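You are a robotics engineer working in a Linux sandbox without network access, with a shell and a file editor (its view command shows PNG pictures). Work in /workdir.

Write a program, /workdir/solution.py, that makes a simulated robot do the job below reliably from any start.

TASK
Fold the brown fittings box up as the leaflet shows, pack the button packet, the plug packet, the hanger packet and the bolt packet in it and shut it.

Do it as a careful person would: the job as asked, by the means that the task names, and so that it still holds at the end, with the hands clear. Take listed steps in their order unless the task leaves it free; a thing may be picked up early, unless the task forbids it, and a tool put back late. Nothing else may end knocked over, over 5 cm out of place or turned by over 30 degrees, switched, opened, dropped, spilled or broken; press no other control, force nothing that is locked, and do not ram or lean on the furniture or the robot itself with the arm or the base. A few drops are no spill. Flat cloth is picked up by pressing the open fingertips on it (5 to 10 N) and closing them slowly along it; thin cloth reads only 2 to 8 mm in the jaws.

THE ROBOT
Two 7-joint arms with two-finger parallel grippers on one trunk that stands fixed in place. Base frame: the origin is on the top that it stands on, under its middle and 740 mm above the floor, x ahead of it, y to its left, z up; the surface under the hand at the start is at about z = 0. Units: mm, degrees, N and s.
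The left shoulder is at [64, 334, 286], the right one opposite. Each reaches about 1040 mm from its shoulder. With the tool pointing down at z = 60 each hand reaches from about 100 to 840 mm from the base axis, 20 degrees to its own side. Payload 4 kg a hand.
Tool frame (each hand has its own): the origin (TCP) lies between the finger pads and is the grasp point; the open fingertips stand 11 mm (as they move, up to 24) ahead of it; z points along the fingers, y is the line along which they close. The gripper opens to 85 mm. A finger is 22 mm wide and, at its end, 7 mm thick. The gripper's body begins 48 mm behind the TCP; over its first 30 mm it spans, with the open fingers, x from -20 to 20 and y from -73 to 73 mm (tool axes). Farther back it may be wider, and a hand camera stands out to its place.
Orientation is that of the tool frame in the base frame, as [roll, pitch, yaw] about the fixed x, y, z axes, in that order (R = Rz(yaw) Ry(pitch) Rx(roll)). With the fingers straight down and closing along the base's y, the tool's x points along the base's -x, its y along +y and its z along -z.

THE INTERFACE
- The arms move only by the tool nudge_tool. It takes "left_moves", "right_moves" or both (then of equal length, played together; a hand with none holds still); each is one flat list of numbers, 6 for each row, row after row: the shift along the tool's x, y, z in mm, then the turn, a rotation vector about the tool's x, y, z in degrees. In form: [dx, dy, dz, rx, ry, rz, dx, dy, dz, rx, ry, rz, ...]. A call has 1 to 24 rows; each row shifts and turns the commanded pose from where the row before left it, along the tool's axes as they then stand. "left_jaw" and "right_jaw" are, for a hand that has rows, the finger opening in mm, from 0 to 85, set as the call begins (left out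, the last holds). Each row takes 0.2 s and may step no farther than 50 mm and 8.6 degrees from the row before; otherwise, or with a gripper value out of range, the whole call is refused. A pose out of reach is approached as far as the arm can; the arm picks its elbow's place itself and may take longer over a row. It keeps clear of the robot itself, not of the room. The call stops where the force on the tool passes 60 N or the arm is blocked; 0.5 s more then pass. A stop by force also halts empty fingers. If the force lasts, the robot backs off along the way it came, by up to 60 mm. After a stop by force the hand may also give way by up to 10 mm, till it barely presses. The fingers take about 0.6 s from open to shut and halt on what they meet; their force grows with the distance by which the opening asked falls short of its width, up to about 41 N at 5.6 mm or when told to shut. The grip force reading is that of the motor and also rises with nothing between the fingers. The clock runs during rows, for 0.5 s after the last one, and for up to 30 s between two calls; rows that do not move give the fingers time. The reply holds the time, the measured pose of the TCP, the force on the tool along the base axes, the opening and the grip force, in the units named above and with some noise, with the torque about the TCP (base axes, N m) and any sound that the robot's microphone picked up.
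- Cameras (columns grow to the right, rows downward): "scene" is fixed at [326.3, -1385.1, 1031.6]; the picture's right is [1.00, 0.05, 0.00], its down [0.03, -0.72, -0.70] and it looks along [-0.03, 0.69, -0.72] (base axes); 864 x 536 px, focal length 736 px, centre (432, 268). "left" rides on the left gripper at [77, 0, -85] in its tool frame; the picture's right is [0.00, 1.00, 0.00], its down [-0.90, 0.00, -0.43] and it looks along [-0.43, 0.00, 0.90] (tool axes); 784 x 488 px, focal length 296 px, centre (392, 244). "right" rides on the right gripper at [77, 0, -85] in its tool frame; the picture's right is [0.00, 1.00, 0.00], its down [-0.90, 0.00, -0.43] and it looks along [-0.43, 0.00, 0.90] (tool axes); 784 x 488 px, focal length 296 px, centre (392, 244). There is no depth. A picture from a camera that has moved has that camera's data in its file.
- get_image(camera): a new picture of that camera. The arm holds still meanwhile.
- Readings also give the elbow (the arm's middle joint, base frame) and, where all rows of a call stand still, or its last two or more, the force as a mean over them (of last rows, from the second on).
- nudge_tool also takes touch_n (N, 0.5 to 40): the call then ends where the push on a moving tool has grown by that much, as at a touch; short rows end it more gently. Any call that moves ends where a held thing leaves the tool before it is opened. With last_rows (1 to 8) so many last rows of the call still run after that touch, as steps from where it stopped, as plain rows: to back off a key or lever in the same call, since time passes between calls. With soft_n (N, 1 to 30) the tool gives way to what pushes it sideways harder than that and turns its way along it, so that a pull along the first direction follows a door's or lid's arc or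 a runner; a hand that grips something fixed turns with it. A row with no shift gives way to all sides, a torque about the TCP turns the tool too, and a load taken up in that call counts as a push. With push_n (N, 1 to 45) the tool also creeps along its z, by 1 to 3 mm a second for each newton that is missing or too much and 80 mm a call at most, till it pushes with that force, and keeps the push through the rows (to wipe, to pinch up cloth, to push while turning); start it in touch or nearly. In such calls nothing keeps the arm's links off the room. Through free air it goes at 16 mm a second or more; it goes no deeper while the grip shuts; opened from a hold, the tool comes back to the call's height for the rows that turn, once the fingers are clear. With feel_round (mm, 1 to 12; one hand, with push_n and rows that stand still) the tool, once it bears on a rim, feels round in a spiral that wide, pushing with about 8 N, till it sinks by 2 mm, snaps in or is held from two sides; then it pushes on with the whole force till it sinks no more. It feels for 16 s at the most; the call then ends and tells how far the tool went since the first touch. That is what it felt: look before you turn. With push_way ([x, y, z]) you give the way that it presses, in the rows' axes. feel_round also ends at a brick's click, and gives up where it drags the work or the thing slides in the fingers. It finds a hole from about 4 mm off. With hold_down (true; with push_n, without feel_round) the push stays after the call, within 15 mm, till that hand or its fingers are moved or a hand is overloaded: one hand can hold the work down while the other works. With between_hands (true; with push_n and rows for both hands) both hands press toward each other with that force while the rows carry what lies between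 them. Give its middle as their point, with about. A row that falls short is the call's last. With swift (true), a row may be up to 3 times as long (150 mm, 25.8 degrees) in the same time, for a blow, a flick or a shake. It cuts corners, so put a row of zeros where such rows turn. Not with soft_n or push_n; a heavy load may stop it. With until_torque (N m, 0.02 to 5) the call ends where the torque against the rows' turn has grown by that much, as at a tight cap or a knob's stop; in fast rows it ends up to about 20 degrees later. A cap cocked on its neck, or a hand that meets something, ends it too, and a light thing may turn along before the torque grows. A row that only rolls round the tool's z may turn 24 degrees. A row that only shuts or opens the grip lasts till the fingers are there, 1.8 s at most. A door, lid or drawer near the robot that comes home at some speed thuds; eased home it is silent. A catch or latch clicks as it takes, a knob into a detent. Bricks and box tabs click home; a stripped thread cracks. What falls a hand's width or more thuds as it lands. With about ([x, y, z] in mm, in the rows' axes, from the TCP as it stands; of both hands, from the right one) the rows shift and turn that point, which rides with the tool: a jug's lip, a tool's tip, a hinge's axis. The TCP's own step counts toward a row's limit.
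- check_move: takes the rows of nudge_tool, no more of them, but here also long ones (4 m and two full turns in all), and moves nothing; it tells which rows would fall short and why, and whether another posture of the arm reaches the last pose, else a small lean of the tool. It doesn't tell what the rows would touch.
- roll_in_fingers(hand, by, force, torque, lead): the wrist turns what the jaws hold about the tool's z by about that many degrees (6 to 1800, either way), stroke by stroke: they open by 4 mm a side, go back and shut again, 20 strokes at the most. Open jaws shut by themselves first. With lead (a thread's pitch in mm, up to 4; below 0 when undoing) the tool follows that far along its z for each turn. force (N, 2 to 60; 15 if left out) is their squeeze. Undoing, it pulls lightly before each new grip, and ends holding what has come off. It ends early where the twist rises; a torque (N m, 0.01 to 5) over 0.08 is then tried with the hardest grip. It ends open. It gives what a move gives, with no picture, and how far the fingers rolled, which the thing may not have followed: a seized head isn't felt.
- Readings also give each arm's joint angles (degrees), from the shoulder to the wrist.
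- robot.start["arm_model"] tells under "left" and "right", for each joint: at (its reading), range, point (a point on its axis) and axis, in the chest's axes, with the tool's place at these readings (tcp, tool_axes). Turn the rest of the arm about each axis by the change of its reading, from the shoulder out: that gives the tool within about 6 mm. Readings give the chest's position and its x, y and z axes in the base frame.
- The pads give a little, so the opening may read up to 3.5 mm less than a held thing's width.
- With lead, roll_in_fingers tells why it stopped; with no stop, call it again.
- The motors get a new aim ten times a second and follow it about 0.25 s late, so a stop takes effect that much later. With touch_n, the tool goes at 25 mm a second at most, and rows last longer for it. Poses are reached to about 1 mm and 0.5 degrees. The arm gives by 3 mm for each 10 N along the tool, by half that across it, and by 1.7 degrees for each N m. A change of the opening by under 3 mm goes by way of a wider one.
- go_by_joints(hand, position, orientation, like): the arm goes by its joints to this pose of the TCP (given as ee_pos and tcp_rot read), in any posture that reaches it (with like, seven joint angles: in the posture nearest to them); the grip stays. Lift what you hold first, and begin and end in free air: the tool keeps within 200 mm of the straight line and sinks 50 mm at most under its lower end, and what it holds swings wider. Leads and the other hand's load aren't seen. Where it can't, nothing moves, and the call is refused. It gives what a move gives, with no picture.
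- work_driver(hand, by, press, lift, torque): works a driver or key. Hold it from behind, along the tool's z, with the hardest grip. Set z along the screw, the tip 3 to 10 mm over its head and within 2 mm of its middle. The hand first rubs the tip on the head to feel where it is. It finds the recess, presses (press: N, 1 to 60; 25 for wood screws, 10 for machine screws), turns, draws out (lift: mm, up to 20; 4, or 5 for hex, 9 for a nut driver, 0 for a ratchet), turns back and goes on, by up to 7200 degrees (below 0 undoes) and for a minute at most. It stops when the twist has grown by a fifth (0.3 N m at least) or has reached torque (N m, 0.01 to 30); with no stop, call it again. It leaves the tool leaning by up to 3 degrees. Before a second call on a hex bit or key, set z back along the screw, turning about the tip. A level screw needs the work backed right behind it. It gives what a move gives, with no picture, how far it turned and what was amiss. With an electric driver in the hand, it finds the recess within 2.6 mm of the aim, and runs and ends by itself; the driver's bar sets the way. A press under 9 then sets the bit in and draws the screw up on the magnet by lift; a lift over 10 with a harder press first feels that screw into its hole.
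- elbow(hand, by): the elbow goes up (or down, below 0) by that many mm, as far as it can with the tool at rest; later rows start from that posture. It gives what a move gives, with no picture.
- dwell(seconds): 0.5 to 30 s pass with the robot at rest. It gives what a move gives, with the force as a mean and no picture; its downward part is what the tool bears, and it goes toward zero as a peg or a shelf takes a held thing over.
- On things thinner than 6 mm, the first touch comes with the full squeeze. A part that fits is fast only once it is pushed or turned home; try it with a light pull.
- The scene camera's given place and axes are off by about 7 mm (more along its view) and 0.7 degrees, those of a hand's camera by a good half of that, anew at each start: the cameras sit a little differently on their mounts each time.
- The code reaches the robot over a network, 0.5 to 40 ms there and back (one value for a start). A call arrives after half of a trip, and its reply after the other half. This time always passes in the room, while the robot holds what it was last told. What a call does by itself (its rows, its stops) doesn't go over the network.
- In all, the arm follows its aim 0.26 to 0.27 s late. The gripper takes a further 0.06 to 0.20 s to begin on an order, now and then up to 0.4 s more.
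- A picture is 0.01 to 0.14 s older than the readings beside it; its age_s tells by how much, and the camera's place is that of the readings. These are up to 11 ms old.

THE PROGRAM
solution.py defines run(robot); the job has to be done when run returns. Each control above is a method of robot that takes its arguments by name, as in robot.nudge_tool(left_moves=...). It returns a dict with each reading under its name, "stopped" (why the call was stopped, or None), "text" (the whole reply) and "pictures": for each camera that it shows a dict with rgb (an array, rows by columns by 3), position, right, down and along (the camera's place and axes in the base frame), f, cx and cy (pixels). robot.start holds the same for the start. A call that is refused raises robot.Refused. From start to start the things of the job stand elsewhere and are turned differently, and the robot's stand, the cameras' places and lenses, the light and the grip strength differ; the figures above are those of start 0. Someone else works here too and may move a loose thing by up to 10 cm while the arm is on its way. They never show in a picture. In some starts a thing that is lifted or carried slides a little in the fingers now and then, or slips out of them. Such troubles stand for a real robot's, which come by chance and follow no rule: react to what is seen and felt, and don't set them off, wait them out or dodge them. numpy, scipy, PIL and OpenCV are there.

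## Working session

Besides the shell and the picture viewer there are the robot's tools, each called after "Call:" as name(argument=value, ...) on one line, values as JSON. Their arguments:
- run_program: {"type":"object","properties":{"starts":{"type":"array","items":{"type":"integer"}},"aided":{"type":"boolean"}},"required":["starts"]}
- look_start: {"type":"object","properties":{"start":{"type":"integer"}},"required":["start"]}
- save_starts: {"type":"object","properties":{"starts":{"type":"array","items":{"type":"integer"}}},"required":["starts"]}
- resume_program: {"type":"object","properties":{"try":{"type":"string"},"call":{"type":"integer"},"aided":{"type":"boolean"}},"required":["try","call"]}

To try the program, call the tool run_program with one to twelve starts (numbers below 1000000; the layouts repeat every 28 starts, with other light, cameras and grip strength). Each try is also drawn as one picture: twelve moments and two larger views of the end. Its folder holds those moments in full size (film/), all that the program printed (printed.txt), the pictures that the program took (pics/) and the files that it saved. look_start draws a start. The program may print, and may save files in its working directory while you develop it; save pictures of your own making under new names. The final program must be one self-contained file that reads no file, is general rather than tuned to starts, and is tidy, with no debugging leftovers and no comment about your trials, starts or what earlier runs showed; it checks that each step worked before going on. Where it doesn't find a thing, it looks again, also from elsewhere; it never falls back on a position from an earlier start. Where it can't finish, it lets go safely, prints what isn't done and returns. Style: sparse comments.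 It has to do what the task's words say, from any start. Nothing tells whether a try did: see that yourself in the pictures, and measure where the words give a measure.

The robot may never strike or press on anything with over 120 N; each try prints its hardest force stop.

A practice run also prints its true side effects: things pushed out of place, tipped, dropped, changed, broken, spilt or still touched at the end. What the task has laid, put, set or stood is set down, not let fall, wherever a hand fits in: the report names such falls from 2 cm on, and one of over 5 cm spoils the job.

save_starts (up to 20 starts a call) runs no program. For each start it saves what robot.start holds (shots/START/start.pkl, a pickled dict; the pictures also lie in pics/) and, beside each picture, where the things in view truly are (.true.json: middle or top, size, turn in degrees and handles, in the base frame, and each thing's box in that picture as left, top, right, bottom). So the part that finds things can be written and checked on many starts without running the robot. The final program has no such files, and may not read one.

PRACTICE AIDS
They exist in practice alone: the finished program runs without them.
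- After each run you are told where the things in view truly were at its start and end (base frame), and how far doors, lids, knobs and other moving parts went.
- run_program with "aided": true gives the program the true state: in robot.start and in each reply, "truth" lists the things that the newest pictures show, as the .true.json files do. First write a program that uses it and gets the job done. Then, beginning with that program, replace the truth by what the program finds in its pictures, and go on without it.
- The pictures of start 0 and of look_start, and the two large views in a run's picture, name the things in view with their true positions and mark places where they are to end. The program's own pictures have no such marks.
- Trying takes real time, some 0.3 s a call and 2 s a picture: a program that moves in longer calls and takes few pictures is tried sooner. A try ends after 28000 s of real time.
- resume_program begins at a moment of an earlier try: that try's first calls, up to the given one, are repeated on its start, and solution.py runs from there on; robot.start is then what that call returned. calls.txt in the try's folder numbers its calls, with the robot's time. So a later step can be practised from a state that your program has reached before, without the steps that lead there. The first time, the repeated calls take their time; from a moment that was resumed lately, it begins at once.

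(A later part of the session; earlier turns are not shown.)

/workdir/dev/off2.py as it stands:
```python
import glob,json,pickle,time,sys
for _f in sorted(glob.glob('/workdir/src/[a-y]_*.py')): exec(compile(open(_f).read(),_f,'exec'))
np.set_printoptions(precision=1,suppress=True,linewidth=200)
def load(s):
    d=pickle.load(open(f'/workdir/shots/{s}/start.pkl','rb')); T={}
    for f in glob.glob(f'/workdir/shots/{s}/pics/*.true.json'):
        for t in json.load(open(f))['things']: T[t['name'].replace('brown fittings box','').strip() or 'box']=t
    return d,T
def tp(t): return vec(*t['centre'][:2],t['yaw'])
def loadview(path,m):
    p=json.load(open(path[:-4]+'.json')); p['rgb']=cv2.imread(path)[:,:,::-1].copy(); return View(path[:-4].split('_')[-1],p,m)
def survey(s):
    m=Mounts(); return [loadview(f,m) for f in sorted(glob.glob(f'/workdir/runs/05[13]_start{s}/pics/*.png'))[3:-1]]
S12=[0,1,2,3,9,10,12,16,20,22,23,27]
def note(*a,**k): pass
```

```bash
cd /workdir && cat src/g_job.py
```

```text
# ---------------------------------------------------------------- the job

Grasp = namedtuple("Grasp", "score hand jaw width poses")


class Job:
    def __init__(self, robot):
        self.rig = Rig(robot)
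        self.arms = {hand: Arm(self.rig, hand) for hand in HANDS}
        self.done, self.packets, self.owners, self.holding = frozenset(), {}, {}, {}
        self.room = self.place = self.planner = None
        self.barred = set()

    @property
    def shape(self):
        return shape_after(self.done)

    # -------- looking

    def survey(self):
        """Looks all round from above the furniture, and finds the table, the leaflet, the blank and the packets."""
        spots, views = {}, [View(*item, self.rig.mounts) for item in self.rig.reply["pictures"].items()]
        for hand, arm in self.arms.items():
            T, foot = arm.measured(), SHOULDER[hand] * (1, 1, 0)
            out = vec(min(T[0, 3], 310), T[1, 3], 0) - foot
            spots[hand] = foot + unit(out) * np.clip(norm(out), 250, 450) + Z * 420, atan(out[1], out[0])
            arm.move(raised(T, 350 - T[2, 3]), pose(spots[hand][0], T[:3, :3]), step=45)
        for rolls in ((-135, -45, 45, 135), (165, 90, 0, -90)):
            for roll in rolls:
                for hand, arm in self.arms.items():
                    arm.jump(pointing(*spots[hand], roll=roll))
                views += self.rig.look(*HANDS)
            views += self.rig.look("scene")
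            table_score, table = find_table(views)
            leaflet_score, leaflet, table = find_leaflet(views, table)
            note("room", table_score, table, leaflet_score, leaflet)
            if table_score > 0.1 and leaflet_score > 0.45:
                break
        else:
            raise Failed("the table and the leaflet weren't both found")
        self.room = Room(table, leaflet)
        for camera in CAMERAS:
            self.rig.mounts.white[camera] = table_white([view for view in views if view.camera == camera], self.room)
        fit = self.find_box(views[3:])
        self.rig.mounts.offsets, self.rig.mounts.certainty = fit.offsets, fit.certainty
        for name in PACKETS:
            self.find_packet(name, views[3:])
        self.planner = Planner(self.room, self.place)

    def lookouts(self, *spots):
        """Views of these spots from one side after another."""
        for toward, spot in product((0, 90, 270, 180, 45, 315), spots):
            tip = vec(spot[0] + 110 * cos(toward), spot[1] + 110 * sin(toward), 220)
            options = [(self.room.margin(hand, T[None], [np.eye(4)], 85)[0], hand, T) for hand in HANDS
                       for T in (pointing(tip, toward, lean) for lean in (0, 15, -15))]
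            margin, hand, T = max(options, key=lambda option: min(option[0], 30))
            if margin > 10:
                self.travel(self.arms[hand], T)
                yield self.rig.look(hand, "scene")

    def find_box(self, views):
        """Finds the box wherever it is now."""
        spots = [self.room.table if self.place is None else self.place]
        for more in chain([[]], self.lookouts(*spots)):
            views = views + more
            guesses = [self.place, find_card(views, self.shape, self.room)[1]]
            fits = [fit_card(views, self.shape, guess, (25, 12, 6, 3)) for guess in guesses if guess is not None]
            fit = max(fits, key=lambda fit: fit.share - 0.25 * self.turned_round(fit), default=None)
            note("find_box", [(f.place, f.doubt, f.share) for f in fits], fit=fit)
            if fit and fit.share > 0.4 and fit.doubt < 1.5:
                self.place = fit.place
                return fit
        raise Failed("the box wasn't found")

    def turned_round(self, fit):
        return self.place is not None and abs(wrap(fit.place[2] - self.place[2])) > 70

    def check_box(self, *cameras):
        """Corrects the box's place, which must be about right."""
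        views = self.rig.look(*cameras)
        fit = fit_card(views, self.shape, self.place, (12, 6, 3))
        note("check_box", fit.place - self.place, fit=fit, job=self, views=views)
        if fit.share < 0.35 or norm((fit.place - self.place) * (1, 1, 3)) > 14:
            raise Failed("the box isn't where it was")
        self.place = fit.place
        return views

    def find_packet(self, name, views, *spots):
        spots += (*(sighting.place for sighting in self.packets.values()), self.place)
        for more in chain([views], self.lookouts(*spots)):
            sighting = min((find_packet(view, name, self.room) for view in more), key=lambda found: found.error)
            note("packet", name, sighting)
            if sighting.error < 6:
                self.packets[name] = sighting
                return
        raise Failed(f"the {name} packet wasn't found")

    # -------- getting about

    def travel(self, arm, T, make_room=True):
        other, into_box = self.arms[OTHER[arm.hand]], inv(planar((0, 0, 0) if self.place is None else self.place))

        def gap(posture):
            height = (posture.centres[..., 2] - posture.radii).min(-1) - 62
            return np.min([height, self.room.gap(posture), posture.gap(other.posture()),
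                           self.shape.gap(apply(into_box, posture.centres), posture.radii)], 0)

        if norm(difference(arm.aim, T)) < 0.5:
            return
        make_room = make_room and other.hand not in self.holding
        if Posture(arm.hand, T, 85 * make_room).gap(other.posture()) > (10 if make_room else -5):
            for refused in range(5):
                route = next(islice(arm.routes(T, gap), refused, None), None)
                if route is None:
                    break
                with suppress(Refused):
                    for via in route:
                        arm.jump(via)
                    return
                note("refused", arm.hand, len(route), arm.reading("joint angles"), Posture(arm.hand, via).joints, other.reading("joint angles"))
        if not make_room:
            raise NoWay(f"the {arm.hand} arm found no way")
        self.rest(other, [arm.measured(), T])
        self.travel(arm, T, False)

    def rest(self, arm, poses):
        """Takes an arm as far as the room allows from the other's way through these poses."""
        hand, joints = arm.hand, Posture(OTHER[arm.hand], np.array(poses)).joints
        passing = forward(OTHER[hand], np.linspace(joints[:-1], joints[1:], 2 + 8 // len(poses)).reshape(-1, 7))
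        rests = np.array([pointing(SHOULDER[hand] + vec(far * cos(a), far * sin(a), high), a)
                          for a in np.arange(-60, 161, 10) * MIRROR[hand] for far in (270, 370) for high in (120, -100)]
                         + [pointing(SHOULDER[hand] + vec(170 * cos(a), 170 * sin(a), 200), a)
                            for a in np.arange(-150, 1, 10) * MIRROR[hand]])
        apart = Posture(hand, rests[:, None], 85).gap(Posture(OTHER[hand], passing[None], 85)).min(1)
        scores = np.minimum(apart, 130) - 0.02 * norm(rests[:, :3, 3] - arm.measured()[:3, 3], axis=1)
        scores[self.room.margin(hand, rests, [np.eye(4)], 85) < 12] = -np.inf
        for T in rests[np.argsort(-scores)[:6]]:
            with suppress(NoWay):
                return self.travel(arm, T, False)

    def keep_apart(self, arm, poses, least=50):
        other = self.arms[OTHER[arm.hand]]
        if Posture(arm.hand, np.array(poses), 85).gap(other.posture()).min() < least:
            self.rest(other, [arm.measured(), *poses])

    def hover(self, arm, frame, way):
        arm.grip(min(arm.jaw, way.jaw))
        self.travel(arm, frame @ way.poses[0])
        arm.frame = frame
        arm.settle(way.jaw)

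    def approach(self, arm, way):
        """Brings a hand to where a way begins, checking the box's place from there."""
        self.hover(arm, planar(self.place), way)
        self.check_box(arm.hand, *self.holding, "scene")
        arm.frame = planar(self.place)
        arm.move(way.poses[0])

    def take_hold(self, arm, hold):
        self.approach(arm, hold)
        self.holding[arm.hand] = hold
        hold.perform(arm)

    def release(self, arm):
        self.keep_apart(arm, [raised(arm.measured(), 100)], 5)
        self.holding.pop(arm.hand).release(arm)

    def let_go(self):
        """Takes both hands up and off the work."""
        for arm in sorted(self.arms.values(), key=lambda arm: arm.hand in self.holding):
            with suppress(Failed):
                arm.frame, T = np.eye(4), arm.measured()
                if arm.jaw < arm.width() - 1:
                    arm.grip(min(arm.width() + 16, 85))
                if T[2, 3] < HOVER + 15:
                    arm.move(raised(arm.aim, HOVER + 30 - T[2, 3]), step=10)
        self.holding.clear()

    # -------- moving the box

    def carry(self, move):
        arm, grasp = self.arms[move.hand], move.grasp
        self.keep_apart(arm, [planar(self.place) @ grasp.poses[0], *planar(move.path) @ grasp.poses[1]])
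        self.take_hold(arm, grasp)
        path = self.planner.path(self.done, self.place, move)
        turned = np.cumsum(np.abs(np.diff(path[:, 2]))) // 30
        for part in np.unique(turned):
            places = path[1:][turned == part]
            arm.move(*inv(arm.frame) @ planar(places) @ grasp.poses[1])
            self.place, arm.frame = places[-1], planar(places[-1])
            note("  carried", self.place, arm.reading("joint angles"), arm=arm)
            grasp.check(arm)
            arm.raise_elbow()
        self.release(arm)

    def drag(self, move):
        """Draws the flat blank along under the fingertips, which slip on it by about a third."""
        for _ in range(14):
            path = self.planner.path(self.done, self.place, move) * (1, 1, 0)
            if norm(path[-1] - path[0]) < 6:
                return
            shift = next(end - path[0] for k, end in reversed(list(enumerate(path))) if k == 1 or (
                norm(end - path[0]) < 130 and segment_distance(path[:k], path[0], end).max() < 6))
            frames = planar(self.place + np.outer((-0.24, 0.5, 1.24), shift))
            margin, hand, press = max(
                ((self.room.margin(hand, frames, press.poses, 0).min(), hand, press)
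                 for press, hand in product(DRAGS, HANDS)), key=lambda it: min(it[0], 25) - it[2].lean / 8)
            if margin <= 0:
                raise Failed("no hand can reach to drag the blank")
            arm = self.arms[hand]
            self.keep_apart(arm, frames @ press.poses[1])
            self.hover(arm, frames[0], press)
            press.drag(arm, 1.48 * shift @ frames[0, :3, :3])
            self.place = self.place + shift
            note("dragged", hand, press.lean, shift, self.place)
            self.find_box(self.rig.look(hand, "scene"))

    # -------- the packets

    def packet_grasp(self, name, hand, skews, rolls):
        place, size = self.packets[name][1:]
        others = [apply(planar(other.place), outline(block(other.size, 0)[[0, 2, 6, 4], :2], 6)[0] + Z * other.size[2])
                  for key, other in self.packets.items() if key != name]
        tree, best = cKDTree(np.vstack(others + [-Z * 1000])), Grasp(0, *[None] * 4)
        for skew, roll, spare in product(skews, rolls, (26, 12)):
            width = size[0 if roll % 180 else 1]
            jaw = min(width + spare, 85)
            T = pointing(Z * max(6, 3 + 11 * abs(sin(skew))), roll, skew, jaw=width)
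            posture, poses = Posture(hand, planar(place) @ T, jaw), [raised(T, HOVER), T]
            near = min((tree.query(posture.centres)[0] - posture.radii).min(),
                       self.shape.gap(apply(inv(planar(self.place)), posture.centres), posture.radii))
            score = min(self.room.margin(hand, planar([place]), poses, jaw)[0], 3 * (near + 3),
                        AMPLE - abs(skew) / 10 - (26 - jaw + width) / 3)
            if score > best.score:
                best = Grasp(score, hand, jaw, width, poses)
        return best

    def packing_grasp(self, name, hand=None):
        return self.packet_grasp(name, hand or self.owners[name], (0,), (0, 180))

    def any_grasp(self, name, hand=None):
        return self.packet_grasp(name, hand or self.owners[name], (0, 14, -14, 28, -28, 42, -42), (0, 180, 90, 270))

    def share_out(self):
        """Decides which hand sees to which packet: all to one hand if that is about as easy."""
        ease = {hand: {name: self.any_grasp(name, hand).score + min(self.packing_grasp(name, hand).score, 10)
                       for name in self.packets} for hand in HANDS}
        main = max(HANDS, key=lambda hand: sum(ease[hand].values()))
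        self.owners = {name: main if ease[main][name] > ease[OTHER[main]][name] / 2 else OTHER[main]
                       for name in self.packets}
        self.done = self.done.union(PACKING) - {("pack", hand) for hand in self.owners.values()}

    def aim_at_packet(self, name, choose):
        """Hovers over a packet till it is seen to lie where the hand will close."""
        for _ in range(4):
            grasp, expected = choose(name), self.packets[name]
            if not grasp.hand:
                raise Failed(f"there is no room to grip the {name} packet")
            arm = self.arms[grasp.hand]
            self.keep_apart(arm, planar(expected.place) @ np.array(grasp.poses))
            self.hover(arm, planar(expected.place), grasp)
            self.find_packet(name, self.rig.look(arm.hand), expected.place)
            off = self.packets[name].place - expected.place
            off[2] = wrap(2 * off[2]) / 2
            if norm(off) < 9 and norm(arm.measured()[:3, 3] - (arm.frame @ grasp.poses[0])[:3, 3]) < 9:
                arm.frame = planar(expected.place + off)
                return arm, grasp
        raise Failed(f"the {name} packet wasn't seen clearly")

    def shift_packet(self, name, arm, grasp, target, into_box=False):
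        """Picks a packet up and sets it down with its frame at target."""
        def held():
            return abs(arm.width() - grasp.width) < 8

        def set_down():
            with suppress(Failed):
                arm.land(grasp.poses[1])
            note("  put", name, arm=arm)
            kept = held()
            arm.grip(min(grasp.width + 10, 85))
            arm.move(raised(arm.here(), 40), grasp.poses[0])
            return kept

        arm.move(raised(grasp.poses[1], 70))
        arm.lower(grasp.poses[1])
        arm.grip(0)
        note("  picked", name, arm=arm)
        if not held():
            raise Failed(f"the {name} packet isn't between the fingers")
        try:
            arm.move(grasp.poses[0], step=20)
            self.travel(arm, target @ grasp.poses[0])
            if into_box and held():
                target = inv(planar(self.place)) @ target
                self.check_box(arm.hand, "scene")
                target = planar(self.place) @ target
        except Failed:
            if held():
                self.travel(arm, arm.frame @ grasp.poses[0])
                set_down()
            raise
        arm.frame = target
        arm.move(grasp.poses[0])
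        if not (held() and set_down()):
            raise Failed(f"the {name} packet slipped")
        self.packets[name] = self.packets[name]._replace(place=place_of(target))

    def swept_gap(self, actions):
        """Gives a function for the distance of points from the table area that the actions need."""
        free, corner, cell = np.ones((500, 560), np.uint8), vec(-1000, -1400), 5
        for done, place, action in actions:
            points, places = shape_after(done).shadow, [place]
            if isinstance(action, Move):
                places += list(action.path)
            else:
                points = np.vstack([points, step_for(action).trodden])
            for spots in apply(planar(places), points):
                cv2.fillConvexPoly(free, cv2.convexHull(np.int32((spots[:, 1::-1] - corner[::-1]) / cell + 0.5)), 0)
        distance = ndimage.distance_transform_edt(free) * cell
        return lambda points: distance[tuple(np.int32((points[:, :2] - corner) / cell + 0.5).T)]

    def free_spot(self, name, grasp, actions):
        """A place for a packet, out of the way of as many of the actions as can be, and how many those are."""
        places = vec(*product(range(-400, 900, 20), range(-1000, 1001, 20), range(0, 360, 60)))
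        places = places[(self.room.on_table(places) > 60) & (self.room.furniture_gap(places * (1, 1, 0)) > 60)]
        poses = grasp.poses + [pointing(Z * z) for z in (6, HOVER)]
        apart = [norm((places - other.place)[:, :2], axis=1) - 75 for key, other in self.packets.items() if key != name]
        room = np.min([self.room.margin(grasp.hand, planar(places), poses, 85), *apart], 0)
        far = norm((places - self.packets[name].place)[:, :2], axis=1)
        for count in range(len(actions), 0, -1):
            scores = np.minimum(room, self.swept_gap(actions[:count])(places) - 55)
            if scores.max() > 12:
                return count, places[np.where(scores > 12, np.minimum(scores, 35) - 0.04 * far, -np.inf).argmax()]
        return 0, None

    def park(self, name, actions):
        grasps = [self.any_grasp(name, hand) for hand in (self.owners[name], OTHER[self.owners[name]])]
        hand = max(grasps, key=lambda grasp: grasp.score > 0 and self.free_spot(name, grasp, actions)[0]).hand
        arm, grasp = self.aim_at_packet(name, partial(self.any_grasp, hand=hand))
        count, place = self.free_spot(name, grasp, actions)
        if not count:
            raise Failed(f"there is no free spot for the {name} packet")
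        note("park", name, hand, grasp.score, place, grasp.score, len(actions) - count)
        self.keep_apart(arm, planar(place) @ np.array(grasp.poses))
        self.shift_packet(name, arm, grasp, planar(place))

    def in_box(self, name):
        corners = apply(inv(planar(self.place)) @ planar(self.packets[name].place), block(self.packets[name].size, 0))
        return (np.abs(corners[:, :2]) < (SIDE_X + 5, END_Y + 2)).all()

    def in_the_way(self, actions):
        """The packets which the first action comes near and which can't stay where they are."""
        first, later = self.swept_gap(actions[:1]), self.swept_gap(actions)
        waiting = []
        for name, (_, place, size) in self.packets.items():
            corners = apply(planar(place), block(size, 0))
            soon = first(corners).min() < 70 or actions[0][2] == ("pack", self.owners[name])
            if soon and (later(corners).min() < 18 or self.packing_grasp(name).score < 5):
                waiting.append(name)
        return waiting

    def pack(self, hand):
        while names := [name for name in self.packets if self.owners[name] == hand]:
            name = max(names, key=lambda name: self.packing_grasp(name).score)
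            arm, grasp = self.aim_at_packet(name, self.packing_grasp)
            slots = raised(planar(self.place) @ planar([(*SLOTS[name], yaw) for yaw in (0, 180)]), CARD)
            slot = slots[self.room.margin(arm.hand, slots, grasp.poses, 48).argmax()]
            self.keep_apart(arm, slot @ np.array(grasp.poses))
            self.shift_packet(name, arm, grasp, slot, into_box=True)
            del self.packets[name]
        if not self.packets:
            self.check_packed()

    def check_packed(self):
        views = next(self.lookouts(self.place))
        for name in PACKETS:
            self.find_packet(name, views)
            if self.in_box(name):
                del self.packets[name]
        if self.packets:
            raise Failed("not all packets are in the box")

    # -------- the steps

    def fold(self, name, hand, way, hold):
        arm, other = self.arms[hand], self.arms[OTHER[hand]]
        note("  with", hand, getattr(getattr(way, "pad", 0), "skew", ""), "hold", hold.lean, hold.poses[1][:2, 3], "at", self.place)
        self.keep_apart(other, planar(self.place) @ np.array(hold.poses))
        self.take_hold(other, hold)
        self.approach(arm, way)
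        if name == "lid":
            self.done |= {"lid crease"}
            way.perform(arm, other, hold)
            vacated = sprung_lids()
        else:
            way.perform(arm)
            vacated = [] if name in ("front", "back") else [points_on(name, self.shape.poses)]
        self.release(other)
        views, after = self.rig.look(hand, "scene") if vacated else [], shape_after(self.done | {name})
        if any(shows_card(views, points, after, planar(self.place)) for points in vacated):
            raise Failed("the panel didn't stay folded")

    def advance(self):
        """Plans the rest of the job and does the first thing in that plan."""
        self.share_out()
        choices = {name: best_options(self.room, name, planar([self.place]), 1, self.barred)[1][0]
                   for name in next_steps(self.done)}
        actions = self.planner.plan(self.done, self.place, [name for name in choices if choices[name]])
        action, waiting = actions[0][2], self.in_the_way(actions)
        if waiting:
            return self.park(max(waiting, key=lambda name: self.any_grasp(name).score), actions)
        note("==", action if not isinstance(action, Move) else (action.hand, action.target), job=self)
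        if isinstance(action, Move):
            (self.carry if action.grasp else self.drag)(action)
            self.barred.clear()
        elif action in PACKING:
            self.pack(action[1])
        else:
            try:
                self.fold(action, *choices[action])
                self.done |= {action}
            except NoWay:
                note("barred")
                self.barred.add(choices[action])
                self.let_go()

    def finish(self):
        self.survey()
        lost, failures = False, 0
        for _ in range(80):
            try:
                if lost:
                    self.find_box(self.rig.look(*CAMERAS))
                    views = self.rig.look(*CAMERAS)
                    for name in self.packets:
                        self.find_packet(name, views, self.packets[name].place)
                lost = False
                self.advance()
            except Failed as failure:
                note("FAILED", failure, trace=True)
                lost, failures = True, failures + 1
                if failures > 12:
                    raise
                print(f"Trying again: {failure}")
                self.let_go()
            if not next_steps(self.done):
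                return
        raise Failed("the job took too many steps")


def run(robot):
    job = Job(robot)
    note("start", job=job)
    try:
        job.finish()
    except Failed as failure:
        left = [name for name in sum(PHASES, []) if name not in job.done]
        print(f"Not finished: {failure}. Steps not done: {left}")
    finally:
        job.let_go()
```

```bash
cd /workdir && cat src/c_vision.py; cat dev/tail.py; cat build
```

```text
# ---------------------------------------------------------------- seeing

CAMERAS = HANDS + ("scene",)
# How dark the leaflet's print is, in cells of 21 mm.
LEAFLET_PRINT = """
34445333454354311111 11113211123111221111 12211245112431133441 39973265532464275321 12464111211112111111
21111311112111221221 14211342011135100540 25532354311354014840 11332113322574025620 21111111111132111100
13741115963000476300 39996179999200699400 25752169995000699400 11211111431111355301
"""


def sample(image, pixels):
    flat = np.float32(pixels).reshape(-1, 2) - 0.5
    rows = np.resize(flat, (-(-len(flat) // 2048), 2048, 2))
    values = cv2.remap(image, rows, None, cv2.INTER_LINEAR, borderMode=cv2.BORDER_CONSTANT)
    return values.reshape((-1,) + image.shape[2:])[:len(flat)].reshape(pixels.shape[:-1] + image.shape[2:])


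class Mounts:
    """Each camera's offset from its given place, learnt from looking at the card, and its white."""

    def __init__(self):
        self.offsets = np.zeros((3, 6))
        spread = np.repeat([4, 0.4, 4, 0.4, 10, 0.7], 3)
        self.certainty = np.diag(spread ** -2.0)
        self.white = {camera: np.ones(3) for camera in CAMERAS}


class View:
    def __init__(self, camera, picture, mounts):
        self.camera, self.mounts, self.rgb = camera, mounts, np.float32(picture["rgb"])
        axes = np.column_stack([picture[key] for key in ("right", "down", "along")])
        self.given = pose(picture["position"], Rotation.from_matrix(axes).as_matrix())
        self.focal, self.centre = picture["f"], vec(picture["cx"], picture["cy"])
        bright = cv2.blur(self.rgb.max(2), (5, 5))
        black = cv2.morphologyEx(np.uint8(bright < 0.27 * np.percentile(bright, 90)), cv2.MORPH_OPEN, np.ones((9, 9)))
        self.lit = np.float32(cv2.erode(1 - black, np.ones((9, 9)), borderValue=0))

    def frame(self, change=0):
        offset = self.mounts.offsets[CAMERAS.index(self.camera)] + change
        return stepped(self.given, offset[:3], offset[3:])

    def project(self, points, change=0):
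        frame = self.frame(change)
        local = (points - frame[:3, 3]) @ frame[:3, :3]
        return np.clip(self.centre + self.focal * local[..., :2] / np.maximum(local[..., 2:], 1), -2e4, 2e4)

    def scale(self, points):
        """Pixels per mm."""
        return self.focal / np.maximum((points - self.given[:3, 3]) @ self.given[:3, 2], 20)

    def on_plane(self, pixel, z):
        frame = self.frame()
        ray = frame[:3, :3] @ vec(*(pixel - self.centre), self.focal)
        return frame[:3, 3] + ray * (z - frame[2, 3]) / min(ray[2], -1)

    def hsv(self):
        return cv2.cvtColor(cv2.GaussianBlur(np.float32(self.rgb / self.mounts.white[self.camera]), (0, 0), 0.7),
                            cv2.COLOR_RGB2HSV)


def brownness(rgb):
    return np.log((rgb[..., 0] + 6) / (rgb[..., 2] + 6))


def paleness(rgb):
    return 0.5 * np.log(rgb[..., 2] + 6) - brownness(rgb)


def match_outline(views, feature, points, normals, yaws, allowed=None):
    """The place where an outline on the table best agrees with the edges that all views show there."""
    cell = 7
    ground = np.stack(np.meshgrid(np.arange(-700, 1200, cell), np.arange(-1200, 1200, cell), 0.0, indexing="ij"), -1)
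    ground = ground[:, :, 0]
    slope, weight = np.zeros((2,) + ground.shape[:2], np.float32), 0.7
    for view in views:
        pixels = view.project(ground)
        seen = cv2.erode(np.uint8(sample(view.lit, pixels) > 0.99), np.ones((3, 3)))
        gradient = np.array(np.gradient(sample(cv2.GaussianBlur(feature(view.rgb), (0, 0), 1.2), pixels)))
        slope += seen * gradient / np.maximum(norm(gradient, axis=0), 0.15)
        weight = weight + seen
    slope = [cv2.GaussianBlur(np.float32(part / weight), (0, 0), 0.9) for part in slope]
    mask = 1 if allowed is None else allowed(ground)
    half, best = int(norm(points, axis=1).max() / cell) + 2, (0, None)
    for yaw in yaws:
        index = tuple(np.round(apply(turn(Z, yaw), points)[:, :2] / cell).astype(int).T + half)
        score = 0
        for part, inward in zip(slope, -apply(turn(Z, yaw), normals).T):
            kernel = np.zeros((2 * half + 1,) * 2, np.float32)
            np.add.at(kernel, index, inward / len(points))
            score = score + cv2.filter2D(part, -1, kernel, borderType=cv2.BORDER_CONSTANT) * mask
        peak = np.unravel_index(score.argmax(), score.shape)
        if score[peak] > best[0]:
            best = score[peak], vec(*ground[peak][:2], yaw)
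    return best


def find_table(views):
    half = vec(*TABLE_SIZE) / 2
    points, normals = outline(rectangle(-half[0], half[0], -half[1], half[1]), 10)
    return match_outline(views, paleness, points, normals, np.arange(0, 180, 1.0),
                         lambda ground: norm(ground, axis=-1) < half[0])


def find_card(views, shape, room):
    return match_outline(views, brownness, *shape.flat_outline(), np.arange(-180, 180, 2.0),
                         lambda ground: room.on_table(ground) > 0)


def find_leaflet(views, table):
    """Place of the leaflet, which stands along a long edge of the table and faces the other one."""
    dark = np.array([[int(digit) for digit in row] for row in LEAFLET_PRINT.split()], float)
    dark = (dark - dark.mean()).ravel()
    across, up = (part.ravel() for part in np.meshgrid(np.linspace(-199.5, 199.5, 20), np.linspace(287, 14, 14)))
    board = np.column_stack([across, up * sin(30) - 96, up * cos(30)])

    def best_of(places, smooth):
        total = np.zeros(len(places))
        points = apply(planar(places), board)
        for view in views:
            eye = apply(inv(planar(places)), view.given[:3, 3])[:, 0] - board.mean(0)
            facing = np.flatnonzero(unit(eye) @ vec(0, -cos(30), sin(30)) > 0.25)
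            if len(facing) == 0:
                continue
            blur = np.clip(smooth * np.median(view.focal / norm(eye[facing], axis=1)), 1, 14)
            shade = -np.log(view.rgb[..., 2] + 15)
            shade = cv2.GaussianBlur(shade, (0, 0), blur) - cv2.blur(shade, (int(blur * 60 / smooth),) * 2)
            pixels = view.project(points[facing])
            values = sample(np.clip(shade, -0.5, 0.5) * view.lit, pixels)
            total[facing] += np.maximum(values @ dark / norm(dark) / (norm(values, axis=1) + 0.3), 0) ** 2
        return total.max(), places[total.argmax()]

    found = []
    for flip in (0, 180):
        T = planar(table + (0, 0, flip))
        coarse = [best_of(np.array([place_of(T @ planar(place)) for place in
                                    product(range(x, x + 240, 16), range(-20, 300, 16), range(-24, 25, 6))]), 11)
                  for x in range(-480, 480, 240)]
        place = max(coarse, key=lambda match: match[0])[1]
        around = np.array(list(product(range(-16, 17, 4), range(-16, 17, 4), range(-6, 7))))
        found.append(best_of(place + around, 7) + (place_of(T),))
    return max(found, key=lambda match: match[0])


def covered(view, shape, box):
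    cover = np.zeros(view.rgb.shape[:2], np.uint8)
    for face in shape.faces:
        cv2.fillPoly(cover, [np.int32((view.project(apply(box, face)) - 0.5) * 8)], 1, shift=3)
    return cover


def shows_card(views, points, shape, box):
    """Whether card is seen at these points of the box frame, where the shape has none."""
    brown = []
    for view in views:
        pixels = view.project(apply(box, points))
        cover = cv2.dilate(covered(view, shape, box), np.ones((5, 5)))
        pixels = pixels[(sample(cover, pixels) == 0) & (sample(view.lit, pixels) > 0.99)]
        if len(pixels) > 0.15 * len(points):
            brown.append(np.mean(brownness(sample(view.rgb, pixels) / view.mounts.white[view.camera]) > 0.3))
    return min(brown, default=0) > 0.7


def silhouette(view, shape, box):
    """Card edge points that the view shows against the background, with outward picture directions."""
    cover = covered(view, shape, box)
    both = apply(box, shape.edges)
    pixels = view.project(both)
    out, along = (view.project(both[:, 0] + shape.directions[:, k] @ box[:3, :3].T) - pixels[:, 0] for k in (0, 1))
    normals = unit(along[:, ::-1] * (1, -1))
    normals *= np.sign(dot(normals, out))[:, None]
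    outer = (np.arange(len(both)), dot(pixels, normals[:, None]).argmax(1))
    points, pixels = both[outer], pixels[outer]
    reach = np.maximum(9 * view.scale(points), 5)[:, None] * vec(0, 0.5, 1) + 2
    beyond = pixels[:, None] + normals[:, None] * reach[..., None]
    keep = (sample(cover, beyond).max(1) == 0) & (sample(view.lit, pixels) > 0.99)
    return points[keep], normals[keep]


def measure_edges(view, points, normals, search):
    """Pixels where brown card ends, up to search mm from the given points, and which of them were found."""
    pixels, reach = view.project(points), np.clip(search * view.scale(points), 2.5, 40)
    steps = np.arange(-int(reach.max()) - 7, int(reach.max()) + 8)
    lines = pixels[:, None] + normals[:, None] * steps[:, None]
    sideways = normals[:, None, ::-1] * (1, -1)
    rgb = sum(sample(view.rgb, lines + sideways * k) for k in (-2, -1, 0, 1, 2)) / 5
    brown = brownness(rgb)
    fall = -ndimage.gaussian_filter1d(brown, 1.3, order=1)
    usable = (ndimage.minimum_filter1d(sample(view.lit, lines), 7) > 0.99) & (np.abs(steps) <= reach[:, None])
    usable &= fall >= ndimage.maximum_filter1d(fall, 3)
    usable &= np.roll(rgb[..., 2], -4, 1) > 0.9 * np.roll(rgb[..., 2], 4, 1)
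    usable &= np.roll(brown, 3, 1) - np.roll(brown, -4, 1) > 0.22
    score = usable * fall * (1 - 0.4 * np.abs(steps) / reach[:, None])
    rows, peak = np.arange(len(points)), np.clip(score.argmax(1), 1, len(steps) - 2)
    before, at, after = (fall[rows, peak + k] for k in (-1, 0, 1))
    offset = steps[peak] + np.clip(0.5 * (after - before) / np.maximum(2 * at - before - after, 1e-6), -1, 1)
    return pixels + normals * (offset[:, None] + 0.2), score.max(1) > 0.03


Fit = namedtuple("Fit", "place doubt share offsets certainty")


def fit_card(views, shape, place, searches):
    """Fits the box's place and the cameras' mounts to the card's edges. Doubt is in mm."""
    mounts, place = views[0].mounts, vec(*place)
    known = mounts.offsets.copy()
    prior = np.diag([1e-3] * 3 + [0] * 18)
    prior[3:, 3:] = mounts.certainty
    for search in searches:
        rows, errors, widths, expected = [np.zeros((0, 21))], [np.zeros(0)], [np.zeros(0)], 0
        for view in views:
            points, normals = silhouette(view, shape, planar(place))
            if len(points) == 0:
                continue
            pixels, found = measure_edges(view, points, normals, search)
            expected += len(points)
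            points, normals, here = points[found], normals[found], view.project(points[found])
            row, first = np.zeros((len(points), 21)), 3 + 6 * CAMERAS.index(view.camera)
            for k, step in enumerate(np.eye(3) * 0.1):
                moved = apply(planar(place + step) @ inv(planar(place)), points)
                row[:, k] = dot(view.project(moved) - here, normals) / 0.1
            for k, step in enumerate(np.eye(6) * 0.1):
                row[:, first + k] = dot(view.project(points, step) - here, normals) / 0.1
            noise = np.hypot(1.0, 1.5 * view.scale(points))
            rows.append(row / noise[:, None])
            errors.append(dot(pixels[found] - here, normals) / noise)
            widths.append(np.maximum(search * view.scale(points), 2.5) / noise)
        rows, errors, widths = (np.concatenate(part) for part in (rows, errors, widths))
        pull, change = prior @ np.r_[0, 0, 0, (known - mounts.offsets).ravel()], np.zeros(21)
        for narrow in (1, 0.6, 0.4, 0.3, 0.2, 0.2):
            weights = (1 + ((errors - rows @ change) / np.maximum(narrow * widths, 1)) ** 2) ** -2
            normal = rows.T @ (rows * weights[:, None]) + prior
            change = np.linalg.solve(normal, rows.T @ (errors * weights) + pull)
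        place += change[:3]
        mounts.offsets = mounts.offsets + change[3:].reshape(3, 6)
    spread = inv(normal)
    doubt = np.sqrt(spread[0, 0] + spread[1, 1] + 10 * spread[2, 2])
    offsets, mounts.offsets = mounts.offsets, known
    return Fit(place, doubt, weights.sum() / max(expected, 1), offsets, inv(spread[3:, 3:]))


Sighting = namedtuple("Sighting", "error place size")


def block(size, floor):
    return np.array(list(product((-0.5, 0.5), (-0.5, 0.5), (0, 1)))) * size + Z * floor


def find_packet(view, name, room, floor=0):
    """Best fit of the packet, lying or on an edge, to a patch of its colour. The error is in mm."""
    (length, width, height), (low, high) = PACKETS[name]
    hue, saturation, value = np.moveaxis(view.hsv(), 2, 0)
    strong = 0.55 if low < 60 else 0.3
    tinted = (hue > low) & (hue < high) & (saturation * value > 14)
    weak = cv2.morphologyEx(np.uint8(tinted & (saturation > 0.65 * strong)), cv2.MORPH_CLOSE, np.ones((5, 5)))
    labels = ndimage.label(weak, np.ones((3, 3)))[0]
    counts = np.bincount(labels[tinted & (saturation > strong)], minlength=1)
    patches = [np.argwhere(labels == k)[:, ::-1] + 0.5 for k in np.argsort(-counts)[:6] if k and counts[k] > 12]
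    spots = [view.on_plane(patch.mean(0), floor + height * 0.8) for patch in patches]
    ways = np.column_stack([cos(np.arange(0, 360, 15)), sin(np.arange(0, 360, 15))])
    best = Sighting(np.inf, None, None)
    for spot in spots:
        if room.on_table(spot) < -15:
            continue
        patch = np.vstack([other for other, near in zip(patches, spots) if norm(near - spot) < 45])
        extent, scale = (patch @ ways.T).max(0) + 0.4, view.scale(spot)
        slide = ways @ (view.project(spot + vec(X, Y)) - view.project(spot)).T
        for size, handicap in (((length, width, height), 0), ((length, height, width), 1.0)):
            places = np.column_stack([np.tile(spot[:2], (120, 1)), np.arange(0, 180, 1.5)])
            for _ in range(3):
                misfit = extent - (view.project(apply(planar(places), block(size, floor))) @ ways.T).max(1)
                places[:, :2] += misfit @ np.linalg.pinv(slide).T
            errors = (np.sqrt((misfit ** 2).mean(1)) + 0.5) / scale + handicap
            if errors.min() < best.error:
                best = Sighting(errors.min(), places[errors.argmin()], size)
    return best


def table_white(views, room):
    """The table's colour in these views of one camera, scaled to a mean of one."""
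    spots = apply(planar(room.table), at_height(list(product(range(-620, 621, 20), range(-330, 331, 20))), 0))
    rgb = np.vstack([sample(view.rgb * view.lit[..., None], view.project(spots)) for view in views])
    rgb = rgb[rgb.min(1) > 40]
    if len(rgb) < 30:
        return np.ones(3)
    rgb = rgb[rgb[:, 2] >= np.percentile(rgb[:, 2], 45)]
    return np.median(rgb / rgb.mean(1, keepdims=True), 0)




# ======== development only
import pickle as _pk, time as _time, traceback as _tb, os as _os
np.set_printoptions(precision=1, suppress=True, linewidth=250)
_log = open('log.txt', 'w'); _S = dict(job=None, calls=0, truth={}, pics=0)
def _things(r):
    t = r.get('truth') or []
    return {x['name'].replace('brown fittings box', '').strip() or 'box': x for x in (t['things'] if isinstance(t, dict) else t)}
def _trueplace(T):
    b = T['box']; ys = [wrap(atan(T[n]['axis'][1], T[n]['axis'][0]) - sg - b['yaw']) for n, sg in (('front wall', 180), ('back wall', 0), ('left side', 90), ('right side', -90)) if n in T]
    return vec(*b['centre'][:2], b['yaw'] + (np.mean(ys) / 2 if ys else 0))
def _f(v):
    if isinstance(v, (float, np.floating)): return '%.2f' % v if abs(v) < 3 else '%.1f' % v
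    if isinstance(v, np.ndarray): return '[' + ' '.join('%.0f' % a if abs(a) > 9.9 else '%.1f' % a for a in v.ravel()) + ']'
    if isinstance(v, (tuple, list)): return '(' + ' '.join(map(_f, v)) + ')'
    return str(v)
def note(*a, arm=None, fit=None, job=None, views=None, trace=False):
    if job: _S['job'] = job
    job = _S['job']; T = _S['truth']; out = [_f(v) for v in a]; g = lambda v: ' '.join('%.0f' % x for x in v)
    if arm:
        H = arm.here(); out += ['| tip', g(H[:3, 3] + H[:3, 2] * 24), 'e', g((arm.measured() - arm.aim)[:3, 3] @ arm.frame[:3, :3]), 'F', g(arm.force()), 'w', str(arm.width())]
        now = {''.join(w[0] for w in n.split()): round(t['now']) for n, t in sorted(T.items()) if 'now' in t}; old = _S.setdefault('ang', {})
        out += [f'{k}={v}' for k, v in now.items() if abs(v - old.get(k, 0)) > 1]; old.update({k: v for k, v in now.items() if abs(v - old.get(k, 0)) > 1})
        if 'box' in T: out += ['box', _f(place_of(inv(arm.frame) @ planar(_trueplace(T))))] + (['tilt%.0f' % T['box']['tilt']] if T['box']['tilt'] > 1 else [])
    if fit:
        out += ['doubt %.2f share %.2f' % (fit.doubt, fit.share), 'pic%d' % _S['pics']]
        if 'box' in T: out += ['ERR', _f(place_of(inv(planar(_trueplace(T))) @ planar(fit.place)))]
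    if a[0] == '==' or trace: out += ['call', str(_S['calls']), 't', str(job.rig.reply['time']), 'cpu %.0f' % _time.process_time()]
    if a[0] == '==':
        m = job.rig.mounts
        _pk.dump(dict(done=job.done, packets={k: tuple(v) for k, v in job.packets.items()}, room=(job.room.table, job.room.leaflet), place=job.place, mounts=m.__dict__, clicks=job.rig.clicks, grid=(job.planner.corner,), arms={h: (x.aim, x.jaw) for h, x in job.arms.items()}), open('state%d.pkl' % _S['calls'], 'wb'))
    if fit: _S.setdefault('fits', []).append((_S['pics'], job.done, job.place, tuple(fit[:3]), _trueplace(T) if 'box' in T else None)); _pk.dump(_S['fits'], open('fits.pkl', 'wb'))
    if trace: out += [' < '.join(f'{f.name}' for f in _tb.extract_tb(a[1].__traceback__)[::-1][:4])]
    print(*out, file=_log, flush=True)
    if trace:
        _S['fails'] = _S.get('fails', 0) + 1
        if _S['fails'] >= MAXFAIL: raise SystemExit
    if a[0] == '==' and UNTIL in job.done: raise SystemExit
class _Spy:
    def __init__(s, r): s._r = r; s.start = r.start; s.Refused = r.Refused; _S['truth'] = _things(r.start)
    def __getattr__(s, n):
        def f(**k):
            try: r = getattr(s._r, n)(**k)
            except s._r.Refused as e: print('REFUSED', n, str(e)[:200], file=_log, flush=True); raise
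            _S['calls'] += 1; _S['pics'] += n == 'get_image'; _S['truth'] = _things(r)
            if r.get('heard'): print('HEARD', r['heard'], file=_log, flush=True)
            if r.get('stopped') and 'was asked' not in r['stopped'] and 'left the tool' not in r['stopped']: print('STOP', _S['calls'], r['stopped'][:90], _f(np.array(r['left_joint angles'])), _f(np.array(r['right_joint angles'])), _f(np.array(r['left_contact_force'])), _f(np.array(r['right_contact_force'])), file=_log, flush=True)
            for key in r:
                if 'out of reach' in key: print('SHORT', _S['calls'], r[key], file=_log, flush=True)
            return r
        return f
_run = run
def run(robot):
    if STATE:
        st = _pk.loads(STATE)
        def survey(job):
            job.done, job.place, job.room = st['done'], st['place'], Room(*st['room']); job.packets = {k: Sighting(*v) for k, v in st['packets'].items()}
            job.rig.mounts.__dict__.update(st['mounts']); job.rig.clicks = st['clicks']
            for h, (aim, jaw) in st['arms'].items(): x = job.arms[h]; x.aim, x.jaw, x.ordered_jaw = aim, jaw, jaw
            job.planner = Planner(job.room, *st['grid'])
        Job.survey = survey; _S['calls'] = CALL0
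    try: _run(_Spy(robot))
    except SystemExit: pass
    except Exception: print(_tb.format_exc(), file=_log, flush=True)
    print('END t', _S['job'].rig.reply['time'], 'cpu %.0f' % _time.process_time(), file=_log, flush=True)
#!/usr/bin/env python3
# build [final] [until=name] [fails=n] [state=RUN:CALL]
import sys,glob,re
a=dict((x.split('=')+[1])[:2] for x in sys.argv[1:])
s=''.join(open(f).read() for f in sorted(glob.glob('/workdir/src/[a-y]_*.py')))
if 'final' in a: s=''.join(l for l in s.splitlines(True) if not l.lstrip().startswith('note('))
else:
    st,c=None,0
    if 'state' in a:
        r,c=a['state'].split(':'); st=open(glob.glob(f'/workdir/runs/{r}/state{c}.pkl')[0],'rb').read()
    s+=f"\n\nUNTIL={a.get('until')!r}; MAXFAIL={a.get('fails',4)}; CALL0={c}; STATE={st!r}\n"+open('/workdir/dev/tail.py').read()
compile(s,'s','exec'); open('/workdir/solution.py','w').write(s); print(len(s.splitlines()),'lines')
```

```bash
cd /workdir && ./build fails=5 && cat fk dev/fake.py dev/nw.py; ./lg 058 13 '1,200p' 220 | tail -30
```

```text
2066 lines
#!/bin/bash
# fk S.. : dry runs, two at a time, and a montage in pics/v.png
export OMP_NUM_THREADS=1 OPENBLAS_NUM_THREADS=1
echo "$@" | xargs -n $(( ($#+1)/2 )) -P2 python3 /workdir/dev/fake.py | sort -n
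python3 - "$@" <<'E'
import sys,cv2,numpy as np
I=[cv2.imread(f'/tmp/fk{s}.png') for s in sys.argv[1:13]]; I+=[I[0]*0]*(-len(I)%3)
cv2.imwrite('/workdir/pics/v.png',np.vstack([np.hstack(I[k:k+3]) for k in range(0,len(I),3)]))
E
# kinematic dry run of the job logic: fake.py S..   (env DRAW=1 -> pics/v.png, PRE=code)
exec(open('/workdir/dev/off2.py').read())
import os,traceback
def short(n): return 'pa' if n in PACKING else n[:2] if isinstance(n,str) else n[0][0]+''.join('+' if k>0 else '-' for k in n[1:])
OUT=[]; TR=[]; rng=np.random.default_rng(int(os.environ.get('SEED',0)))
def note(*a,job=None,**k):
    if a[0]=='==':
        if isinstance(a[1],tuple) and isinstance(a[1][1],np.ndarray): t=a[1][1]; OUT.append(f"[{(a[1][0] or 'drag')[0]}>{t[0]:.0f},{t[1]:.0f},{wrap(t[2]):.0f}]")
        else:
            m,c=best_options(job.room,a[1],planar([job.place]),0); OUT.append(f"{short(a[1])}{c[0][0][0].upper() if c[0] else 'X'}{m[0]:.0f}"); TR.append(('box',job.done,job.place))
    if a[0]=='park': OUT.append(f"P({a[1][:2]} {a[2][0]} {a[4][0]:.0f},{a[4][1]:.0f} {a[5]:.0f}{'*'*a[6]})"); TR.append(('park',J.packets[a[1]].place,a[4]))
    if a[0]=='barred': OUT.append('BARRED')
    if a[0]=='FAILED':
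        OUT.append(f"!!{a[1]} ({'<'.join(f.name for f in traceback.extract_tb(a[1].__traceback__)[::-1][:5])})!!")
        if sum(o.startswith('!!') for o in OUT)>1: raise SystemExit
class Bot: start={'stopped':None,'pictures':{}}; Refused=KeyError
def _init(s,rig,hand): s.rig,s.hand,s.frame=rig,hand,np.eye(4); s.jaw=s.ordered_jaw=85; s.idle=np.zeros(3); s.push_way=None; s.w=0; s.aim=pointing(SHOULDER[hand]*(1,1,0)+vec(235,-120,420))
Arm.__init__=_init; Arm.measured=lambda s:s.aim; Arm.width=lambda s:max(s.jaw,s.w)
Arm.reading=lambda s,n:Posture(s.hand,s.aim).joints if n=='joint angles' else Posture(s.hand,s.aim).elbow if n=='elbow' else np.zeros(3)
Rig.call=lambda s,c,**k:CNT.append(c); Rig.look=lambda s,*c:[]
Arm.land=lambda s,T,**k:(s.move(T),0)[1]
for c in (Fold,Ear,LiftFront,RollFront,LiftBack): c.perform=lambda s,arm:arm.move(s.poses[-1 if isinstance(s,(RollFront,LiftBack)) else 0])
Shut.perform=lambda s,arm,o,h:arm.move(s.poses[4])
for c in (Press,Pinch): c.perform=lambda s,arm:arm.move(s.poses[1],jaw=0)
Press.drag=lambda s,arm,shift:arm.move(pose(shift)@s.poses[0])
Pinch.check=lambda *a:None
_p=print
def print(*a,**k): str(a[0]).startswith("Trying") or _p(*a,**k)
shows_card=lambda *a:False
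Job.check_box=lambda s,*c:[]
def _fb(s,v):
    s.place=s.place+rng.normal(0,1,3)
Job.find_box=_fb; Job.find_packet=lambda *a,**k:None; Job.in_box=lambda s,n:True; Job.check_packed=lambda s:None
_sp=Job.shift_packet
def sp(s,name,arm,grasp,*a,**k):
    arm.w=grasp.width
    try: _sp(s,name,arm,grasp,*a,**k)
    finally: arm.w=0
Job.shift_packet=sp
exec(os.environ.get('PRE',''))
ims=[]
for s in map(int,sys.argv[1:]):
    d,T=load(s); t=time.time(); OUT.clear(); TR.clear(); CNT=[]
    def survey(j):
        j.room=Room(*(p+rng.normal(0,1,3)*(2,2,.3) for p in pickle.load(open(f'/workdir/dev/room{s}.pkl','rb')))); j.place=tp(T['box'])
        j.packets={n:Sighting(1,tp(T[n+' packet']),PACKETS[n].size) for n in PACKETS if n+' packet' in T}; j.planner=Planner(j.room,j.place); TR.extend(('pk',p.place) for p in j.packets.values())
    Job.survey=survey; J=Job(Bot())
    try: J.finish()
    except SystemExit: pass
    print(s,tp(T['box']),' '.join(OUT),f'| jumps {CNT.count("go_by_joints")} {time.time()-t:.0f}s',flush=True)
    im=np.full((300,470,3),90,np.uint8); W=inv(planar(J.room.table)); px=lambda P:np.int32(apply(W,P)[:,:2]*(1,-1)/3+(235,135))
    poly=lambda place,c,col,f=0:(cv2.fillPoly(im,[px(apply(planar(place),at_height(c,0)))],col) if f else cv2.polylines(im,[px(apply(planar(place),at_height(c,0)))],True,col))
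    poly(J.room.table,rectangle(-650,650,-360,360),(235,)*3,1); poly(J.room.leaflet,rectangle(-210,210,-96,96),(150,200,200),1)
    for k,e in enumerate([('box',frozenset(),tp(T['box']))]+TR):
        if e[0]=='box':
            col=(0,0,0) if k==0 else (255-17*len(e[1]),80,17*len(e[1])); poly(e[2],cv2.convexHull(np.float32(shape_after(e[1]).shadow[:,:2]))[:,0],col); poly(e[2],PANELS['base'].corners,col)
        if e[0]=='pk': poly(e[1],rectangle(-33,33,-20,20),(0,160,0),1)
        if e[0]=='park': poly(e[2],rectangle(-33,33,-20,20),(0,160,255),1); cv2.line(im,*map(tuple,px(np.array(e[1:])*(1,1,0)).tolist()),(0,160,255))
    for c in ((60,330,0),(60,-330,0),(0,0,0)): cv2.circle(im,tuple(px(vec(*c))[0].tolist()),16,(60,60,60),-1)
    cv2.putText(im,str(s),(3,295),0,.6,(255,255,255),2); cv2.putText(im,'L',tuple((px(vec(60,330,0))[0]+(-5,5)).tolist()),0,.5,(255,255,255),1); cv2.imwrite(f'/tmp/fk{s}.png',im)
    for f in vars(Planner).values(): getattr(f,'cache_clear',lambda:0)()
import sys; A=sys.argv[1:]; sys.argv=sys.argv[:1]
exec(open('/workdir/dev/fake.py').read()); CNT=[]
for a in A:
    r,c,name=a.split(':'); name=eval(name); st=pickle.load(open(f'/workdir/runs/{r}/state{c}.pkl','rb'))
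    J=Job(Bot()); J.done,J.place,J.room=st['done'],st['place'],Room(*st['room'])
    for h,(aim,jaw) in st['arms'].items(): J.arms[h].aim,J.arms[h].jaw=aim,jaw
    m,ch=best_options(J.room,name,planar([J.place]),1); hand,way,hold=ch[0]; B=planar(J.place); arm,o=J.arms[hand],J.arms[OTHER[hand]]
    J.keep_apart(o,B@np.array(hold.poses)); J.take_hold(o,hold); T=B@way.poses[0]; P=Posture(hand,T,way.jaw)
    _p(a,hand,m,'place',J.place,'gap',P.gap(o.posture()),'limb',P.limb_gap(o.posture()),'room',J.room.gap(P),'from',arm.posture().joints,arm.aim[:3,3],'to',P.joints,T[:3,3],'other',o.posture().joints)
    try: J.hover(arm,B,way); _p('ok',CNT.count('go_by_joints'))
    except NoWay: _p('noway')
park hanger right 22.0 [720 -320 0.0] 22.0 0
picked hanger 1 0 3 e 1 0 -1 F 0 1 -1 w 40.2 box [340 21 -80]
put hanger 0 0 3 e 0 0 0 F 1 -1 0 w 40.2 box [-454 83 67]
packet bolt (0.92 [474 -501 147] (62 36 18))
park bolt right 22.0 [200 40 120] 22.0 0
picked bolt 0 0 5 e 0 0 0 F -1 0 1 w 35.9 box [318 -108 -80]
put bolt -1 0 6 e 0 0 0 F -1 1 0 w 35.9 box [318 -108 -80]
FAILED the right arm found no way call 104 t 269.8 cpu 86 travel < travel < shift_packet < park
find_box (([266 -237 66] 0.56 0.72) ([266 -237 66] 0.56 0.73)) sh 0.73 pic23 ERR [-0.5 0.1 -0.4]
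packet button (2.04 [720 -440 1.5] (66 40 20))
packet plug (1.68 [541 -700 0.0] (64 42 18))
packet hanger (2.23 [719 -321 1.5] (70 40 18))
packet bolt (0.91 [474 -502 147] (62 36 18))
packet bolt (0.95 [474 -502 147] (62 36 18))
park bolt right 22.0 [200 40 120] 22.0 0
picked bolt 2 0 6 e 2 0 1 F 0 -1 0 w 36.1 box [319 -109 -80]
put bolt 0 0 6 e 0 0 0 F -1 -1 0 w 36.1 box [319 -109 -80]
FAILED the right arm found no way call 121 t 310.7 cpu 108 travel < travel < shift_packet < park
find_box (([266 -237 66] 0.56 0.72) ([266 -237 66] 0.56 0.72)) sh 0.72 pic30 ERR [-0.3 0.2 -0.4]
packet button (2.04 [720 -440 1.5] (66 40 20))
packet plug (1.68 [541 -700 0.0] (64 42 18))
packet hanger (2.10 [719 -321 1.5] (70 40 18))
packet bolt (1.00 [474 -503 147] (62 36 18))
packet bolt (1.02 [474 -503 147] (62 36 18))
park bolt right 22.0 [200 40 120] 22.0 0
picked bolt 1 0 5 e 1 0 -1 F -1 1 -1 w 36.3 box [320 -110 -80]
put bolt 1 0 5 e 0 0 0 F 0 1 0 w 36.3 box [320 -110 -80]
FAILED the right arm found no way call 138 t 350.4 cpu 130 travel < travel < shift_packet < park
END t 350.4 cpu 130
```

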